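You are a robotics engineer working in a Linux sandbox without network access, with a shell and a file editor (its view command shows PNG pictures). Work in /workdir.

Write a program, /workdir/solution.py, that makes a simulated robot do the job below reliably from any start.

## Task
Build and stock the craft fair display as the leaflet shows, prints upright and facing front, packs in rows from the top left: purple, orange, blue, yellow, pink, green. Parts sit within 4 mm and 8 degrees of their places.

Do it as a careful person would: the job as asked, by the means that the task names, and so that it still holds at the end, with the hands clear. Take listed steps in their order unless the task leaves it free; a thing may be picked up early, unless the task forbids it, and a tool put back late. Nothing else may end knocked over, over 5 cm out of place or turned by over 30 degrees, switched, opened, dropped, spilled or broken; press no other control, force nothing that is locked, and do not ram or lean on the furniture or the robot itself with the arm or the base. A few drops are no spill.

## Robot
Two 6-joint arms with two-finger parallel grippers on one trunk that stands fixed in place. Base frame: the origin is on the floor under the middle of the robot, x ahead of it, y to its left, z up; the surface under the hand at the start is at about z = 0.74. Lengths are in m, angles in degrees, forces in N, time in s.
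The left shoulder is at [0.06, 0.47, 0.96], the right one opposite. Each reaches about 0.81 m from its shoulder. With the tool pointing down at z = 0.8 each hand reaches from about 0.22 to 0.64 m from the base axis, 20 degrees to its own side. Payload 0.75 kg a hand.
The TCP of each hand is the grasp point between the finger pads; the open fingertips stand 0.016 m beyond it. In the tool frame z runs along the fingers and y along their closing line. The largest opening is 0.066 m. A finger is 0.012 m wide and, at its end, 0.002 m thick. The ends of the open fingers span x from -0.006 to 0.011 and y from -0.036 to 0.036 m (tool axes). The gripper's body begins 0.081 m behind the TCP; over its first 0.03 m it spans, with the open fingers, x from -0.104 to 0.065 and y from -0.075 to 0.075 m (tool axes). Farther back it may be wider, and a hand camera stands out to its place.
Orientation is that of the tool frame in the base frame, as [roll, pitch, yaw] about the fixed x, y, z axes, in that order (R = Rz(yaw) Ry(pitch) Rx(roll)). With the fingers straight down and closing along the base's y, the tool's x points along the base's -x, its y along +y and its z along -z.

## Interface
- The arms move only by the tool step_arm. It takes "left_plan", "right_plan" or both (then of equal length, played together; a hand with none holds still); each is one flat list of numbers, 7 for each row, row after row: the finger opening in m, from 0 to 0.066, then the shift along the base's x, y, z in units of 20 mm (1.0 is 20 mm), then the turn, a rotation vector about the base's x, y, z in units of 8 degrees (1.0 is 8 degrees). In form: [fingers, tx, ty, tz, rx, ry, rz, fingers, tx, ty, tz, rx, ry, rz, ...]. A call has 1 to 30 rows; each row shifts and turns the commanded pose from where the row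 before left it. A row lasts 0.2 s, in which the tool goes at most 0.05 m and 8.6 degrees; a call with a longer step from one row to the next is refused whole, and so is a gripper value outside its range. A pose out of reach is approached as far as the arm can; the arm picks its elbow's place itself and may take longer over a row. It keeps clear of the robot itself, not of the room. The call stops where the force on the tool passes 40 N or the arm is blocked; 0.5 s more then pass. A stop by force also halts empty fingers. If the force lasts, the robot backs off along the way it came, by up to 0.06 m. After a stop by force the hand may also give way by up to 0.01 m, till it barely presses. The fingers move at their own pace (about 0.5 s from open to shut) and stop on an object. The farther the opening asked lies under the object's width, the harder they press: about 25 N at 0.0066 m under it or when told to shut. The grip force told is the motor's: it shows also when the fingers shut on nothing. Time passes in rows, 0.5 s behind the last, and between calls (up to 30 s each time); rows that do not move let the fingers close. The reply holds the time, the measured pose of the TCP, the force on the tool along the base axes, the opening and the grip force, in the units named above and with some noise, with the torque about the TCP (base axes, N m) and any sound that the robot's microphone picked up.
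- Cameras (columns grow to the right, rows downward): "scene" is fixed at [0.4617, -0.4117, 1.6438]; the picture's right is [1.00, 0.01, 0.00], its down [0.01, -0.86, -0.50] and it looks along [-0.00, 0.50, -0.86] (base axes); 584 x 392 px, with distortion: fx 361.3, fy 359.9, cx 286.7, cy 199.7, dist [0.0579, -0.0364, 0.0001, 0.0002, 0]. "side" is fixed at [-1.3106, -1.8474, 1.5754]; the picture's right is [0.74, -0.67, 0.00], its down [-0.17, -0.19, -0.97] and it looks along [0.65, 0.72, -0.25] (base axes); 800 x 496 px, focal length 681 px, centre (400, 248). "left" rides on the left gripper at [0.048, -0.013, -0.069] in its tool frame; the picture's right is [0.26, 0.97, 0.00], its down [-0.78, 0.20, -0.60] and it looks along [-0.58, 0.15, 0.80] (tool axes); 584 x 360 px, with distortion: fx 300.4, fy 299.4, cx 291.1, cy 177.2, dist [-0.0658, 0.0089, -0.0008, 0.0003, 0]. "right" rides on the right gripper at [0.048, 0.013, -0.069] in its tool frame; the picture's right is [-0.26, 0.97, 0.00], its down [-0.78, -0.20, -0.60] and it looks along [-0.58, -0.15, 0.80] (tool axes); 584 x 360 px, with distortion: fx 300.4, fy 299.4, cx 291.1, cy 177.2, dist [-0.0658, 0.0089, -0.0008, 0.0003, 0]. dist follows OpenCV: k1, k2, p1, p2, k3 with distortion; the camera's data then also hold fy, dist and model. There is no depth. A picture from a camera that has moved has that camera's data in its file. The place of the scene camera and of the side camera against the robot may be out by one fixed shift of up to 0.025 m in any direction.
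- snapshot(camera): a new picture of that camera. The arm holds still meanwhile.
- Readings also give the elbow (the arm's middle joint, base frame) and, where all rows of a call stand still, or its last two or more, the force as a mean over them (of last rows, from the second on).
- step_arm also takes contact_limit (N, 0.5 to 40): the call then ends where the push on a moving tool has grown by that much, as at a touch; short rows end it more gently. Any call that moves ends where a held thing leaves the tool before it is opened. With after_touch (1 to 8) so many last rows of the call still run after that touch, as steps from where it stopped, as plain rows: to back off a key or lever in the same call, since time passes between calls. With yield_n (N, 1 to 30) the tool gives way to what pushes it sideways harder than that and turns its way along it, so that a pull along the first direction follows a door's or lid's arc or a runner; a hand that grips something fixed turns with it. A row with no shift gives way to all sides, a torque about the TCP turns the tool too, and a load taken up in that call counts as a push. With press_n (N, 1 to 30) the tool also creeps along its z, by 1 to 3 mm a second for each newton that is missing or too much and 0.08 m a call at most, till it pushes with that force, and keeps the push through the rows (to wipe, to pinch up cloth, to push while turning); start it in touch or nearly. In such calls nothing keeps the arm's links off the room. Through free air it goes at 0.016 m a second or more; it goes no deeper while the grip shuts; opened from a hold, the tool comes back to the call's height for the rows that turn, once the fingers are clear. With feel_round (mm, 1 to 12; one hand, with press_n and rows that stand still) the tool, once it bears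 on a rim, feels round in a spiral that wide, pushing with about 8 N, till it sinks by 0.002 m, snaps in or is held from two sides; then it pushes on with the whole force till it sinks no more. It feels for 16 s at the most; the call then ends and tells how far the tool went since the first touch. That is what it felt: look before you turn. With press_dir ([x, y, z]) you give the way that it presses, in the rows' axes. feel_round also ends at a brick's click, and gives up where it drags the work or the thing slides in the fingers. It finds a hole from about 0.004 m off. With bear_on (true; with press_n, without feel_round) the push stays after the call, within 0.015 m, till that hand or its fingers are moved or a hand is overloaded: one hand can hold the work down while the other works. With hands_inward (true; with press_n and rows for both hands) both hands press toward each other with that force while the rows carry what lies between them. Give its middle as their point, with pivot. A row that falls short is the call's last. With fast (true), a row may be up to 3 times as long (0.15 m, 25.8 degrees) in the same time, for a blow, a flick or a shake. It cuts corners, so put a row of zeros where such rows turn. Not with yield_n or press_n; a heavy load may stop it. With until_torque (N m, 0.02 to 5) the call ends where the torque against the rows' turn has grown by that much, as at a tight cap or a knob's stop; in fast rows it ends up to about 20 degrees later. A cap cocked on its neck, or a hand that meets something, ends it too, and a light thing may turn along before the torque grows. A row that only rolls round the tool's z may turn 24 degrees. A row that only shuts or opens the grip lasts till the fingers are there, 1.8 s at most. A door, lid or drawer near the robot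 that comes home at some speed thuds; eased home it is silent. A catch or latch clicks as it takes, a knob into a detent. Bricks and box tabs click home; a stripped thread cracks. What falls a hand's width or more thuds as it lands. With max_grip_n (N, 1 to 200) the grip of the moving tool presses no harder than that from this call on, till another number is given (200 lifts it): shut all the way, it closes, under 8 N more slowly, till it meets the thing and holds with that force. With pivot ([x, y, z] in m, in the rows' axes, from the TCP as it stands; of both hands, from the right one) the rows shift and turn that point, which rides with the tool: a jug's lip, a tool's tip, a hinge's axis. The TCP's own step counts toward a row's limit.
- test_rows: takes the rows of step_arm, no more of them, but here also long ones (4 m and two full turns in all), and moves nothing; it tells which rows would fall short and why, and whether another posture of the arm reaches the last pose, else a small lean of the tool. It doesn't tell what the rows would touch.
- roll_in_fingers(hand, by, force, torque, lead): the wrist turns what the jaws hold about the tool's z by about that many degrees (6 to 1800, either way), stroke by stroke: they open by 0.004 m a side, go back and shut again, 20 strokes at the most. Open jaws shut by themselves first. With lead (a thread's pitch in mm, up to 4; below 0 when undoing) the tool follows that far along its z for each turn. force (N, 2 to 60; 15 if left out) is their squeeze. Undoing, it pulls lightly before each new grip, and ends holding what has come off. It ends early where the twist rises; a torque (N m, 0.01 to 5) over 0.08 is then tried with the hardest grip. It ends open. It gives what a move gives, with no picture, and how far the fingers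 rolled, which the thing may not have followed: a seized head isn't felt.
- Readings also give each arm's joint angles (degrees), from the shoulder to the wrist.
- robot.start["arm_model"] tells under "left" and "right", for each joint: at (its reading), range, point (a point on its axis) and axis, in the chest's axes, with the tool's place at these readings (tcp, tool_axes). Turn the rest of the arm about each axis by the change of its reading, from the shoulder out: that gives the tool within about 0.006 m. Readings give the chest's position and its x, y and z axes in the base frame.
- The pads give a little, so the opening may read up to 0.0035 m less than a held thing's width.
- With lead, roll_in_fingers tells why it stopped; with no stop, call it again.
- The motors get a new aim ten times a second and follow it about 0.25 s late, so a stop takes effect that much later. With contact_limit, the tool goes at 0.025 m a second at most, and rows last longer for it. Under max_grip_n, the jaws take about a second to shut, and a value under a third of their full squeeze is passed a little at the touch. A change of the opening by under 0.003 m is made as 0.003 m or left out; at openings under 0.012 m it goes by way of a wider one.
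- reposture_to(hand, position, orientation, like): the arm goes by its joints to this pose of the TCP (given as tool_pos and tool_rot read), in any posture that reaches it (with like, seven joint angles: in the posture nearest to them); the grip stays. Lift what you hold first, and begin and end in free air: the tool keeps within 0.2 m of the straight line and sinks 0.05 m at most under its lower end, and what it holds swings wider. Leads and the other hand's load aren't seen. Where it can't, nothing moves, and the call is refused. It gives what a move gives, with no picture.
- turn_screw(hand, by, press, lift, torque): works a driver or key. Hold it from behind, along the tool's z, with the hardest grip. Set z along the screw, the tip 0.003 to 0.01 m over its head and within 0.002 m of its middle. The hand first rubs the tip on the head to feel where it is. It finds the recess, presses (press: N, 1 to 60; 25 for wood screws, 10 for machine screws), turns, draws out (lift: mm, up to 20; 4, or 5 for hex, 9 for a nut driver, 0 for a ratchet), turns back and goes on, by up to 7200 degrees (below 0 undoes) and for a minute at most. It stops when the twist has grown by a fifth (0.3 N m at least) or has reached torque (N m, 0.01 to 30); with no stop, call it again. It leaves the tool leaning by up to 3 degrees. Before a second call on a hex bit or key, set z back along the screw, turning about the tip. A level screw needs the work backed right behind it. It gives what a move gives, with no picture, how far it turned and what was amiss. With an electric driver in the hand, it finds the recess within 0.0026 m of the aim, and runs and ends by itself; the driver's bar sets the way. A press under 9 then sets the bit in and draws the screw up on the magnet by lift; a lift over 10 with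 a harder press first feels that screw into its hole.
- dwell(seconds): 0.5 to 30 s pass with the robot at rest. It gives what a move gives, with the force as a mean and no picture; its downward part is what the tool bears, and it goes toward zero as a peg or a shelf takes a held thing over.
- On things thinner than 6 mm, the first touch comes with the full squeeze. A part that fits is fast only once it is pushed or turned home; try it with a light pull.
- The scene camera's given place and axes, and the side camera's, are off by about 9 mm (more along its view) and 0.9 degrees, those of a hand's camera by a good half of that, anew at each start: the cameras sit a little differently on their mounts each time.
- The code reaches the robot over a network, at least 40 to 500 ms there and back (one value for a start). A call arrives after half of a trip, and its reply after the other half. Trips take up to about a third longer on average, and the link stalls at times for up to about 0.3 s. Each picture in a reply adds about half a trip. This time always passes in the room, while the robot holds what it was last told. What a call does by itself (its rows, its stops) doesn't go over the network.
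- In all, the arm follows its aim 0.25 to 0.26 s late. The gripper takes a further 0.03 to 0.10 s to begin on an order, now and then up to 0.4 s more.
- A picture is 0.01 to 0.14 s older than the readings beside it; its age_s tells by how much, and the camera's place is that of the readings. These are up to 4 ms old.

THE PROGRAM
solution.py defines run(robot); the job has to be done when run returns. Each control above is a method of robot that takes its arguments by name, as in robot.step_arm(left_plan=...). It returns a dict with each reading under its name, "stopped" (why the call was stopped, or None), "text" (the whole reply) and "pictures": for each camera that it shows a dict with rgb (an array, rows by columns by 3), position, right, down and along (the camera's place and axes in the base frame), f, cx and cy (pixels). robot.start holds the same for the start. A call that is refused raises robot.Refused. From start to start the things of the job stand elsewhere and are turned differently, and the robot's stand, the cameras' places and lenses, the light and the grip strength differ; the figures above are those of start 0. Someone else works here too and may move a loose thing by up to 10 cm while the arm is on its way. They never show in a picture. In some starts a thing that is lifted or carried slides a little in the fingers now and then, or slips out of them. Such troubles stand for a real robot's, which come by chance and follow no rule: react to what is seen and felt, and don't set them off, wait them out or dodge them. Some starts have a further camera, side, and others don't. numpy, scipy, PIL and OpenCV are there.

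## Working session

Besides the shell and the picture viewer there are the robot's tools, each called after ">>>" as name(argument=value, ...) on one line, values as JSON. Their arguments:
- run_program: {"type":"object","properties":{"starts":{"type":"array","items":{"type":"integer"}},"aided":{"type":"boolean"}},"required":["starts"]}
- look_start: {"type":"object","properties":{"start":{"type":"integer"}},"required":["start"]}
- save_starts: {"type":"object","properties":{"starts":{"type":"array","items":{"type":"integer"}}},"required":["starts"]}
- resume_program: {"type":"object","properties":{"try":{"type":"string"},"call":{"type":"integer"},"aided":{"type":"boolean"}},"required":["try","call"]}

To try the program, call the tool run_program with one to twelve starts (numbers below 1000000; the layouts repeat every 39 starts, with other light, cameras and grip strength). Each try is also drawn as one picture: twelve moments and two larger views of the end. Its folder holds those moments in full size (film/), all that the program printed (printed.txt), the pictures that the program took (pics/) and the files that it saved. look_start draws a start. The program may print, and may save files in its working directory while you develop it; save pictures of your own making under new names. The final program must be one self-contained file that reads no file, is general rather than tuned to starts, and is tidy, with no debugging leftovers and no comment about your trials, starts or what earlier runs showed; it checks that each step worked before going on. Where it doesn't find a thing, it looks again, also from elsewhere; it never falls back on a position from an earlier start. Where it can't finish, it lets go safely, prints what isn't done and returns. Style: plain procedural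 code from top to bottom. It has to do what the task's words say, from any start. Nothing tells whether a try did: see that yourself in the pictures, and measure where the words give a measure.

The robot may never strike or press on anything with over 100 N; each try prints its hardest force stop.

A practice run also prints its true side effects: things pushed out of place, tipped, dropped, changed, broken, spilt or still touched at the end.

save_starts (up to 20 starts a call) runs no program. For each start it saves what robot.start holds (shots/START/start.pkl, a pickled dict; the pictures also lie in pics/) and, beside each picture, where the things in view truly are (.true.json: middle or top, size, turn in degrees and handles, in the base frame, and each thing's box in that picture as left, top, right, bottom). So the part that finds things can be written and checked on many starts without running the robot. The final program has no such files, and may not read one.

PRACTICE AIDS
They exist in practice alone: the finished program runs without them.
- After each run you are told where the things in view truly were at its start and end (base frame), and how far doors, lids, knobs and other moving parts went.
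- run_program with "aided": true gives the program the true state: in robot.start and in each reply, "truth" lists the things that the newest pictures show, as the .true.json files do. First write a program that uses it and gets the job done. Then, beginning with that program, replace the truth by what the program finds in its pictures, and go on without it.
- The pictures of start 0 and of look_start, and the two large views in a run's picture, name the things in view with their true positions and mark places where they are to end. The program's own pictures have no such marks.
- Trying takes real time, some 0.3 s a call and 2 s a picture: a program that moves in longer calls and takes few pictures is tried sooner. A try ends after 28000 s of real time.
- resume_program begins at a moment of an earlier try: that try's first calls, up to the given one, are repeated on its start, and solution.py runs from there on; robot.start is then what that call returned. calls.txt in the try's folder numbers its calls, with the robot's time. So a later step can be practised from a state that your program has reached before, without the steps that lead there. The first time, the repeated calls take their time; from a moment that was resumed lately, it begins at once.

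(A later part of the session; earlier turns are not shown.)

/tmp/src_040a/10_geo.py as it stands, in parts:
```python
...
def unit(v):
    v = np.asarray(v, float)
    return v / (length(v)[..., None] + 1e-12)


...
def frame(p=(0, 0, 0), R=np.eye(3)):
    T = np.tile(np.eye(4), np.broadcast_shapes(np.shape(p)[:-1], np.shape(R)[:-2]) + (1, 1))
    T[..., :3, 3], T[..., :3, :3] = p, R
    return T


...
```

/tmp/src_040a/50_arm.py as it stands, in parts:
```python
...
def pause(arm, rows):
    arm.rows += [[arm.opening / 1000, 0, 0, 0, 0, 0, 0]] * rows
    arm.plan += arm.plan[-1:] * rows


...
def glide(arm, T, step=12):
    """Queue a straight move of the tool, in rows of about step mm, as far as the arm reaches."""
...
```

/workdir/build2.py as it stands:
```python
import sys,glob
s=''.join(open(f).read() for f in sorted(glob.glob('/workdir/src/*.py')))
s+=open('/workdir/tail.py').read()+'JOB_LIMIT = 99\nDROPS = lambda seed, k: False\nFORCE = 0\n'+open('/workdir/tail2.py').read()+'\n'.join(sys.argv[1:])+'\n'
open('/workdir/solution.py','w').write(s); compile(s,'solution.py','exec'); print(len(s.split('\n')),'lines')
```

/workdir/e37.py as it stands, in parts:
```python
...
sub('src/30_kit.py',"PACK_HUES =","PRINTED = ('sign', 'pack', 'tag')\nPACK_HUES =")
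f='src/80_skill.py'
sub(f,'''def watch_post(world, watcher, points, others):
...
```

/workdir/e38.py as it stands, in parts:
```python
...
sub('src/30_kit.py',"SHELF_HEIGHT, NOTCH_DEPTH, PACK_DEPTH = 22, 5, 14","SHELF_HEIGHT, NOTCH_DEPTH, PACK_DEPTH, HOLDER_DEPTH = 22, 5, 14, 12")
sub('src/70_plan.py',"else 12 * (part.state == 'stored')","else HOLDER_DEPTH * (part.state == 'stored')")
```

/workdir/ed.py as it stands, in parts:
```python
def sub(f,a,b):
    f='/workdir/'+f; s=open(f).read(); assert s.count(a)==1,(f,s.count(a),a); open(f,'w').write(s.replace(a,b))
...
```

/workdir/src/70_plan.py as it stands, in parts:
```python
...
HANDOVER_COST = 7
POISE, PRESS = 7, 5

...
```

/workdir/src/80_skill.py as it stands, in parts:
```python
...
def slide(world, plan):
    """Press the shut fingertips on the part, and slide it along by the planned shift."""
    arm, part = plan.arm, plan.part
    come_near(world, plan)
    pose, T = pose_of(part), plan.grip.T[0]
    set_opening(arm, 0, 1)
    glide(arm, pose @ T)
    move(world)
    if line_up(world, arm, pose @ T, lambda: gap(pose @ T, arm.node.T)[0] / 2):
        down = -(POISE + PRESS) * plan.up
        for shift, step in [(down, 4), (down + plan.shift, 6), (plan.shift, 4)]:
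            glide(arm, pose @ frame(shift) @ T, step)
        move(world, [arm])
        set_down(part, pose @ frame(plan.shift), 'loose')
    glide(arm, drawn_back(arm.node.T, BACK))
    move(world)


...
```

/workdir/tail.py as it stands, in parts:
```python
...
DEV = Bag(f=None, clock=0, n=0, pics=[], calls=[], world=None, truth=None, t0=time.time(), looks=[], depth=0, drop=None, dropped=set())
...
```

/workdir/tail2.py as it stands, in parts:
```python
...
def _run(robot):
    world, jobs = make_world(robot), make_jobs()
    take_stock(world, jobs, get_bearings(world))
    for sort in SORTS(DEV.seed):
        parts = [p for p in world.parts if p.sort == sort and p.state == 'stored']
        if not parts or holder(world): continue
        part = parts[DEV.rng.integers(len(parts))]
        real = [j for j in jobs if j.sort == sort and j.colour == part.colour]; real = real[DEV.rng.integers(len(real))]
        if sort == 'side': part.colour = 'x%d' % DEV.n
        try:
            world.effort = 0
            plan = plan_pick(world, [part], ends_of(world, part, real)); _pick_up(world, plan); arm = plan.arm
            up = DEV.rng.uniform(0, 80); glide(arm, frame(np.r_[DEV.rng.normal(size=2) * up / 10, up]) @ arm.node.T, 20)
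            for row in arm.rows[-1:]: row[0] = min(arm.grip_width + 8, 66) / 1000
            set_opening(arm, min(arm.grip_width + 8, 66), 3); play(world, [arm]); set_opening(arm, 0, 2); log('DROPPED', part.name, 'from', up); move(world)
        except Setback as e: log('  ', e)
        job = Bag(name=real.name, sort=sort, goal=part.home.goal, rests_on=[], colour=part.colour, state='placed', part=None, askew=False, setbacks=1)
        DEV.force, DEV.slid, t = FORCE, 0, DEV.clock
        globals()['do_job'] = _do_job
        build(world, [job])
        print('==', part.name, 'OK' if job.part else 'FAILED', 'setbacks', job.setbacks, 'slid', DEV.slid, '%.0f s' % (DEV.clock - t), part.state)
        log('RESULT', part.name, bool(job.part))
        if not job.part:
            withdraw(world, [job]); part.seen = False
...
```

>>> run_program(starts=[168,147])

```text
start 168: the program ran to its end; ended at 117 s after 50 calls; force stops 0; side effects: none; picture: runs/041_start168/film.png
truly, at the start (base frame, m): stepped side middle [0.511, -0.149, 0.831], turned -90.0 degrees; stepped side middle [0.511, -0.197, 0.831], turned -90.0 degrees; slotted shelf middle [0.544, 0.398, 0.759], turned -89.0 degrees; slotted shelf middle [0.435, 0.368, 0.759], turned -90.0 degrees; slotted shelf middle [0.333, 0.372, 0.759], turned -85.0 degrees; navy sign middle [0.58, 0.366, 0.782], turned -90.0 degrees; pink sticker pack middle [0.57, -0.259, 0.781], turned -90.0 degrees; green sticker pack middle [0.38, -0.337, 0.781], turned -90.0 degrees; blue sticker pack middle [0.57, -0.337, 0.781], turned -90.0 degrees; yellow sticker pack middle [0.475, -0.259, 0.781], turned -90.0 degrees; purple sticker pack middle [0.38, -0.259, 0.781], turned -90.0 degrees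; orange sticker pack middle [0.475, -0.337, 0.781], turned -90.0 degrees; price tag middle [0.365, 0.186, 0.78], turned -90.0 degrees; purple tester spray middle [0.317, -0.329, 0.799], turned 50.0 degrees; display base middle [0.495, 0.056, 0.755], turned -90.0 degrees; display board middle [0.465, 0.056, 0.752], turned -90.0 degrees
truly, at the end (base frame, m): stepped side middle [0.511, -0.149, 0.831], turned -90.0 degrees; stepped side middle [0.511, -0.197, 0.831], turned -90.0 degrees; slotted shelf middle [0.544, 0.398, 0.759], turned -89.0 degrees; slotted shelf middle [0.435, 0.368, 0.759], turned -90.0 degrees; slotted shelf middle [0.333, 0.372, 0.759], turned -85.0 degrees; navy sign middle [0.58, 0.367, 0.782], turned -90.0 degrees; pink sticker pack middle [0.57, -0.259, 0.781], turned -90.0 degrees; green sticker pack middle [0.38, -0.337, 0.781], turned -90.0 degrees; blue sticker pack middle [0.57, -0.337, 0.781], turned -90.0 degrees; yellow sticker pack middle [0.475, -0.259, 0.781], turned -90.0 degrees; purple sticker pack middle [0.38, -0.259, 0.781], turned -90.0 degrees; orange sticker pack middle [0.475, -0.338, 0.781], turned -90.0 degrees; price tag middle [0.365, 0.186, 0.78], turned -90.0 degrees; purple tester spray middle [0.317, -0.329, 0.799], turned 50.0 degrees; display base middle [0.495, 0.056, 0.755], turned -90.0 degrees
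== pack 4 OK setbacks 1 slid 0 13 s placed
== sign OK setbacks 1 slid 0 11 s placed
sim 117 s, real 194 s, cpu 55 s, from 13:14:21, calls 50, done 0

start 147: the program ran to its end; ended at 534 s after 216 calls; force stops 0; side effects: none; picture: runs/041_start147/film.png
truly, at the start (base frame, m): stepped side middle [0.511, -0.149, 0.831], turned -90.0 degrees; stepped side middle [0.511, -0.197, 0.831], turned -90.0 degrees; slotted shelf middle [0.493, 0.35, 0.759], turned -98.0 degrees; slotted shelf middle [0.435, 0.368, 0.759], turned -90.0 degrees; slotted shelf middle [0.326, 0.2, 0.759], turned 89.0 degrees; navy sign middle [0.58, 0.366, 0.782], turned -90.0 degrees; pink sticker pack middle [0.57, -0.259, 0.781], turned -90.0 degrees; green sticker pack middle [0.38, -0.337, 0.781], turned -90.0 degrees; blue sticker pack middle [0.57, -0.337, 0.781], turned -90.0 degrees; yellow sticker pack middle [0.475, -0.259, 0.781], turned -90.0 degrees; purple sticker pack middle [0.38, -0.259, 0.781], turned -90.0 degrees; orange sticker pack middle [0.475, -0.337, 0.781], turned -90.0 degrees; price tag middle [0.365, 0.186, 0.78], turned -90.0 degrees; purple tester spray middle [0.327, -0.068, 0.799], turned 20.0 degrees; display board middle [0.465, 0.056, 0.752], turned -90.0 degrees; display base middle [0.495, 0.056, 0.755], turned -90.0 degrees
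truly, at the end (base frame, m): stepped side middle [0.511, -0.149, 0.831], turned -90.0 degrees; stepped side middle [0.511, -0.197, 0.831], turned -90.0 degrees; slotted shelf middle [0.493, 0.35, 0.759], turned -98.0 degrees; slotted shelf middle [0.435, 0.368, 0.759], turned -90.0 degrees; slotted shelf middle [0.326, 0.2, 0.759], turned 89.0 degrees; navy sign middle [0.58, 0.366, 0.782], turned -90.0 degrees; pink sticker pack middle [0.57, -0.259, 0.781], turned -90.0 degrees; green sticker pack middle [0.38, -0.336, 0.781], turned -90.0 degrees; blue sticker pack middle [0.57, -0.337, 0.781], turned -90.0 degrees; yellow sticker pack middle [0.475, -0.259, 0.781], turned -90.0 degrees; purple sticker pack middle [0.38, -0.259, 0.781], turned -90.0 degrees; orange sticker pack middle [0.475, -0.337, 0.781], turned -90.0 degrees; price tag middle [0.365, 0.186, 0.78], turned -90.0 degrees; purple tester spray middle [0.327, -0.068, 0.799], turned 20.0 degrees; display board middle [0.465, 0.056, 0.752], turned -90.0 degrees; display base middle [0.495, 0.056, 0.755], turned -90.0 degrees
green pack: the pack 2 had to be slid to where it can be taken
== pack 2 OK setbacks 2 slid 1 239 s placed
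sign: the sign is not seen where it was
sign: the sign needs another grip
== sign OK setbacks 3 slid 1 203 s placed
sim 534 s, real 748 s, cpu 161 s, from 13:14:22, calls 216, done 0
```

```bash
cd /workdir && grep -A9 " SLIDE" runs/041_start147/log.txt | cut -c1-185 | head -34; grep "pack 2 loose \[\|sign loose \[\|PICK_UP\|DROPPED" runs/041_start147/log.txt | cut -c1-150; grep "pack 4 loose\|pack 4 missing\|stock\|look_round" -i runs/040_start168/log.txt | cut -c1-60,150-330; grep -A6 "  stock" runs/040_start168/log.txt | tail -6 | cut -c1-100
```

```text
 112.8 SLIDE pack 2 right cost 1.3 shift [-1. 16.  0.] tool [-0.13 -0.02 -0.99] real 191
 140.8     play n46 r 23 at [ -68.4 -392.    86.4] miss [-0.4  3.6  1.5] dq [ 0.3   0.25 -0.73  0.46  0.99 -0.72] w 65.9 F [ 0.1 -0.5  2.2]
 140.8   look#18 n47 0.9s known 0.97/595 r [-0.6 -0.3 -0.1 -0.1 -0.1  0. ]
 140.8        pack 2 loose 1.00/316 at [-111.1 -397.2   18.7   -2.8  105.7    3.5] moved [-0.7  0.1  0.   0.3  1.1 -0.2] [  0. -44. -44. -44. -44. -44. -44. -44.]
 144.6     play n48 r 6 at [ -73.7 -394.2   36. ] miss [0.4 2.4 1.2] dq [ 0.16 -0.13 -0.1   0.37 -0.02 -0.45] w 0.0 F [-0.2  1.1  2.5]
 145.8     play n49 r 1 at [ -73.9 -396.1   34.8] miss [ 0.2  0.5 -0.1] dq [ 0.04  0.01 -0.    0.04 -0.1  -0.06] w 0.0 F [-0.3 -0.3  2.6]
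 148.7     play n50 r 10 at [ -75.1 -381.3   34.7] miss [ 0.1 -0.7 -0.4] dq [-0.15  0.27 -0.35  0.08  0.53 -0.06] w 0.0 F [ 1.3 -0.7 -3.7]
 150.5     play n51 r 4 at [ -69.5 -380.7   72. ] miss [-0.4 -0.3 -0.2] dq [-0.07  0.2  -0.25  0.11  0.48 -0.01] w 0.0 F [ 0.6  0.4 -4.2]
 150.5 GET_CLEAR  real 231
 150.5 TAKE_STOCK
--
 369.6 SLIDE sign left cost 1.9 shift [28. 16. -3.] tool [ 0.01 -0.04 -1.  ] real 553
 400.2     play n147 l 18 at [ 52.5 317.   97.3] miss [0.5 0.5 1.7] dq [-0.14 -0.51  0.58  0.21 -0.76 -0.58] w 65.9 F [-7.5  1.4  1.2]
 400.2   look#52 n148 0.8s known 1.00/89 l [-0.2 -0.1 -0.2  0.  -0.   0. ]
 400.2        sign loose 0.48/120 at [  84.6  309.9   17.3 -120.     1.   133.5] moved [0. 0. 0. 0. 0. 0.] [-0. -6.]
 400.2        shelf 1 loose 0.94/173 at [ -1.9 293.5   1.3   1.6   0.5 172.2] moved [-0.2  0.3  1.   0.5 -1.7  0.2]
 400.2        shelf 2 loose 0.90/161 at [-60.  311.5   0.6   0.1   0.7   0. ] moved [ 0.3 -0.4  0.3  0.1  0.6 -0.1]
 400.2 SETBACK in slide the sign is not seen where it was
 400.2 GET_CLEAR  real 576
 400.2 TAKE_STOCK
 405.5     play n149 l 9 at [  8.5 242.8 343.5] miss [-0.9  0.4  0.4] dq [ 0.05 -0.08 -0.11 -0.32  0.27 -0.16] w 65.9 F [ 0.6 -1.  -3.7]
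  70.3 DROPPED pack 2 from 71.09543988348909
 112.8         pack 2 loose [-111.3 -397.3   18.1] [104.6   1.2   4. ]
 195.9         pack 2 loose [-110.7 -395.7   18.1] [104.9   0.6   3.1]
 195.9 PICK_UP pack 2 right cost 20.1 lean0 sink7 w60 p[-11   0  31] a[1. 0. 0.] c[ 0.  0. -1.] real 313
 328.8 DROPPED sign from 57.95168720604047
 369.6         sign loose [ 84.6 309.9  17.3] [ 83.9   0.2 179.2]
 412.2         sign loose [ 85.6 310.1  18.2] [ 87.5   0.1 179.3]
 412.2 PICK_UP sign left cost 23.3 lean0 sink7 w64 p[-11  30  32] a[1. 0. 0.] c[ 0. -1.  0.] real 598
 436.5         sign loose [ 84.9 309.1  19.2] [-86.9  -0.1  -1.2]
 436.5 PICK_UP sign left cost 23.1 lean0 sink7 w64 p[ 11 -30  32] a[-0.97  0.26  0.  ] c[0.26 0.97 0.  ] real 624
  26.8 TAKE_STOCK
  26.8   stock 33s [('pack 1', 'stored', 'purple'), ('pack 2pack 5', 'stored', 'pink'), ('pack 6', 'stored', 'blue')]
  74.2 TAKE_STOCK
  86.4 LOOK_ROUND pack 4 real 169
 192.8   stock 91s [('pack 1', 'stored', 'purple'), ('pack 2'pack 5', 'stored', 'pink'), ('pack 6', 'stored', 'blue')]
 192.8         shelf 1 loose [-60.1 312.1  -0.3] [ 0.2 -0.1  0. ]
 192.8         shelf 2 loose [ 49.1 341.9   0. ] [-0.8 -0.   1. ]
 192.8         shelf 3 loose [-162.2  316.1   -0.1] [ 0.5 -0.3  5. ]
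 192.8         spray loose [-183.1 -391.1    0.2] [ 0.2 -0.1 49.9]
 192.8 Traceback (most recent call last):
  File "solution.py", line 2662, in run
```

```bash
cd /workdir && sed -n '46,51p' runs/041_start147/calls.txt && cat > solution.py <<'E'
import numpy as np
def run(robot):
    def go(d,n,tag):
        r=robot.step_arm(right_plan=[0.0,*(float(v) for v in np.array(d)/20/n),0,0,0]*n+[0.0]*14)
        print(tag,r['right_tool_pos'],r['right_ft_force'],r['stopped'])
    def where():
        r=robot.snapshot(camera='right')
        print([(t['name'],t.get('middle')) for t in r['truth'] if 'green' in t['name']])
    print(robot.start['right_tool_pos'],robot.start['right_ft_force'])
    for k in range(5): go((0,0,-4),1,'down')
    where()
    for k in range(3): go((0,10,0),2,'y'); where()
    for k in range(3): go((0,-10,0),2,'-y'); where()
E
```

```text
46 140.8 s step_arm
47 141.0 s snapshot
48 144.6 s step_arm
49 145.8 s step_arm
50 148.7 s step_arm
51 150.5 s step_arm
```

>>> resume_program(try="041_start147", call=49, aided=true)

```text
start 147: the program ran to its end; ended at 164 s after 18 calls; force stops 0; side effects: stand green is still touched; picture: runs/042_start147/film.png
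truly, at the start (base frame, m): stepped side middle [0.511, -0.149, 0.831], turned -90.0 degrees; stepped side middle [0.511, -0.197, 0.831], turned -90.0 degrees; slotted shelf middle [0.493, 0.35, 0.759], turned -98.0 degrees; slotted shelf middle [0.435, 0.368, 0.759], turned -90.0 degrees; slotted shelf middle [0.326, 0.2, 0.759], turned 89.0 degrees; navy sign middle [0.58, 0.366, 0.782], turned -90.0 degrees; pink sticker pack middle [0.57, -0.259, 0.781], turned -90.0 degrees; green sticker pack middle [0.38, -0.337, 0.781], turned -90.0 degrees; blue sticker pack middle [0.57, -0.337, 0.781], turned -90.0 degrees; yellow sticker pack middle [0.475, -0.259, 0.781], turned -90.0 degrees; purple sticker pack middle [0.38, -0.259, 0.781], turned -90.0 degrees; orange sticker pack middle [0.475, -0.337, 0.781], turned -90.0 degrees; price tag middle [0.365, 0.186, 0.78], turned -90.0 degrees; purple tester spray middle [0.327, -0.068, 0.799], turned 20.0 degrees; display board middle [0.465, 0.056, 0.752], turned -90.0 degrees; display base middle [0.495, 0.056, 0.755], turned -90.0 degrees
truly, at the end (base frame, m): stepped side middle [0.511, -0.149, 0.831], turned -90.0 degrees; stepped side middle [0.511, -0.197, 0.831], turned -90.0 degrees; slotted shelf middle [0.493, 0.35, 0.759], turned -98.0 degrees; slotted shelf middle [0.435, 0.368, 0.759], turned -90.0 degrees; slotted shelf middle [0.326, 0.2, 0.759], turned 89.0 degrees; navy sign middle [0.58, 0.366, 0.782], turned -90.0 degrees; pink sticker pack middle [0.57, -0.259, 0.781], turned -90.0 degrees; green sticker pack middle [0.422, -0.332, 0.75], turned -91.0 degrees; blue sticker pack middle [0.57, -0.337, 0.781], turned -90.0 degrees; yellow sticker pack middle [0.475, -0.259, 0.781], turned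 -90.0 degrees; purple sticker pack middle [0.38, -0.259, 0.781], turned -90.0 degrees; orange sticker pack middle [0.475, -0.337, 0.781], turned -90.0 degrees; price tag middle [0.365, 0.186, 0.78], turned -90.0 degrees; purple tester spray middle [0.327, -0.068, 0.799], turned 20.0 degrees; display board middle [0.465, 0.056, 0.752], turned -90.0 degrees; display base middle [0.495, 0.056, 0.755], turned -90.0 degrees
[0.4221, -0.34, 0.7821] [-0.6, 0.4, 1.9]
down [0.4219, -0.3399, 0.7789] [-0.4, 1.1, 3.0] None
down [0.4219, -0.3402, 0.7752] [0.3, 1.5, 3.1] None
down [0.4223, -0.3401, 0.7748] [-1.1, 0.7, 12.0] None
down [0.4232, -0.3397, 0.7746] [-1.4, 0.4, 19.7] None
down [0.4244, -0.3395, 0.7741] [-4.0, -0.1, 26.7] None
[('green sticker pack', None)]
y [0.4265, -0.3388, 0.7739] [-7.2, -5.6, 25.4] None
[('green sticker pack', None)]
y [0.4281, -0.3373, 0.7735] [-10.1, -11.1, 28.4] None
[('green sticker pack', None)]
y [0.4304, -0.3357, 0.7732] [-11.3, -14.0, 29.5] None
[('green sticker pack', None)]
-y [0.4314, -0.3344, 0.7734] [-3.4, -6.9, 29.4] None
[('green sticker pack', None)]
-y [0.4288, -0.3294, 0.7669] [4.9, 2.8, 12.0] None
[('green sticker pack', None)]
-y [0.4279, -0.3304, 0.767] [8.0, 6.6, 9.3] None
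[('green sticker pack', None)]
```

```bash
cd /workdir && cat > solution.py <<'E'
import numpy as np
def run(robot):
    def go(d,n,tag):
        r=robot.step_arm(right_plan=[0.0,*(float(v) for v in np.array(d)/20/n),0,0,0]*n+[0.0]*14)
        print(tag,r['right_tool_pos'],r['right_ft_force'],r['stopped'])
    def where():
        r=robot.snapshot(camera='right')
        print([[v for k,v in t.items() if 'middle' in k or 'pos' in k] for t in r['truth'] if 'green' in t['name']])
    go((0,0,-11),3,'down')
    where()
    for k in range(4): go((0,12,0),2,'y'); where()
    for k in range(5): go((0,-15,0),2,'-y'); where()
E
```

```text
(no output)
```

>>> resume_program(try="041_start147", call=49, aided=true)

```text
start 147: the program ran to its end; ended at 165 s after 20 calls; force stops 0; side effects: stand green is still touched; picture: runs/043_start147/film.png
truly, at the start (base frame, m): stepped side middle [0.511, -0.149, 0.831], turned -90.0 degrees; stepped side middle [0.511, -0.197, 0.831], turned -90.0 degrees; slotted shelf middle [0.493, 0.35, 0.759], turned -98.0 degrees; slotted shelf middle [0.435, 0.368, 0.759], turned -90.0 degrees; slotted shelf middle [0.326, 0.2, 0.759], turned 89.0 degrees; navy sign middle [0.58, 0.366, 0.782], turned -90.0 degrees; pink sticker pack middle [0.57, -0.259, 0.781], turned -90.0 degrees; green sticker pack middle [0.38, -0.337, 0.781], turned -90.0 degrees; blue sticker pack middle [0.57, -0.337, 0.781], turned -90.0 degrees; yellow sticker pack middle [0.475, -0.259, 0.781], turned -90.0 degrees; purple sticker pack middle [0.38, -0.259, 0.781], turned -90.0 degrees; orange sticker pack middle [0.475, -0.337, 0.781], turned -90.0 degrees; price tag middle [0.365, 0.186, 0.78], turned -90.0 degrees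; purple tester spray middle [0.327, -0.068, 0.799], turned 20.0 degrees; display board middle [0.465, 0.056, 0.752], turned -90.0 degrees; display base middle [0.495, 0.056, 0.755], turned -90.0 degrees
truly, at the end (base frame, m): stepped side middle [0.51, -0.149, 0.831], turned -90.0 degrees; stepped side middle [0.51, -0.197, 0.831], turned -90.0 degrees; slotted shelf middle [0.493, 0.35, 0.759], turned -98.0 degrees; slotted shelf middle [0.435, 0.368, 0.759], turned -90.0 degrees; slotted shelf middle [0.326, 0.2, 0.759], turned 89.0 degrees; navy sign middle [0.58, 0.366, 0.782], turned -90.0 degrees; pink sticker pack middle [0.57, -0.259, 0.781], turned -90.0 degrees; green sticker pack middle [0.41, -0.361, 0.759], turned -88.0 degrees; blue sticker pack middle [0.57, -0.337, 0.781], turned -90.0 degrees; yellow sticker pack middle [0.475, -0.259, 0.781], turned -90.0 degrees; purple sticker pack middle [0.38, -0.259, 0.781], turned -90.0 degrees; orange sticker pack middle [0.475, -0.337, 0.781], turned -90.0 degrees; price tag middle [0.365, 0.186, 0.78], turned -90.0 degrees; purple tester spray middle [0.327, -0.068, 0.799], turned 20.0 degrees; display board middle [0.465, 0.056, 0.752], turned -90.0 degrees; folded blue t-shirt middle [0.83, -0.314, 0.771], turned -89.0 degrees
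down [0.4219, -0.3404, 0.7747] [-3.5, 0.3, 12.0] None
[[]]
y [0.4236, -0.3399, 0.7743] [-7.7, -6.6, 14.2] None
[[]]
y [0.4269, -0.3291, 0.7738] [-3.6, -5.2, 7.9] None
[[]]
y [0.4272, -0.3173, 0.7738] [-0.6, -5.3, 6.3] None
[[]]
y [0.4252, -0.3014, 0.7735] [-2.9, -3.1, 5.8] None
[[]]
-y [0.4245, -0.3017, 0.7732] [7.9, 5.9, 5.9] None
[[]]
-y [0.4231, -0.3064, 0.7732] [6.6, 9.4, 7.7] None
[[]]
-y [0.4224, -0.3181, 0.7735] [5.7, 10.3, 8.9] None
[[]]
-y [0.424, -0.3401, 0.7738] [2.8, 5.5, 7.8] None
[[]]
-y [0.4242, -0.3528, 0.7736] [2.7, 5.8, 8.7] None
[[]]
```

```bash
cd /workdir && cat > /tmp/e3.py <<'E'
exec(open('/workdir/ed.py').read())
sub('src/80_skill.py','''        for shift, step in [(down, 4), (down + plan.shift, 6), (plan.shift, 4)]:
            glide(arm, pose @ frame(shift) @ T, step)
''','''        for shift, step in [(down, 4), (down + plan.shift + TRAIL * unit(plan.shift), 6), (plan.shift, 4)]:
            glide(arm, pose @ frame(shift) @ T, step)
            pause(arm, 2)
''')
sub('src/80_skill.py','''"""Press the shut fingertips on the part, and slide it along by the planned shift."""''','''"""Press the shut fingertips on the part, and slide it by the planned shift; the soft arm trails its aim."""''')
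sub('src/70_plan.py','POISE, PRESS = 7, 5','POISE, PRESS, TRAIL = 7, 4, 14')
sub('tail2.py','up = DEV.rng.uniform(0, 80); glide(arm, frame(np.r_[DEV.rng.normal(size=2) * up / 10, up])','up = DEV.rng.uniform(15, 100); glide(arm, frame(np.r_[DEV.rng.normal(size=2) * up / 9, up])')
E
python /tmp/e3.py; python build2.py 'SORTS=lambda seed:["sign","pack","tag","pack","side"]'
```

```text
2709 lines
```

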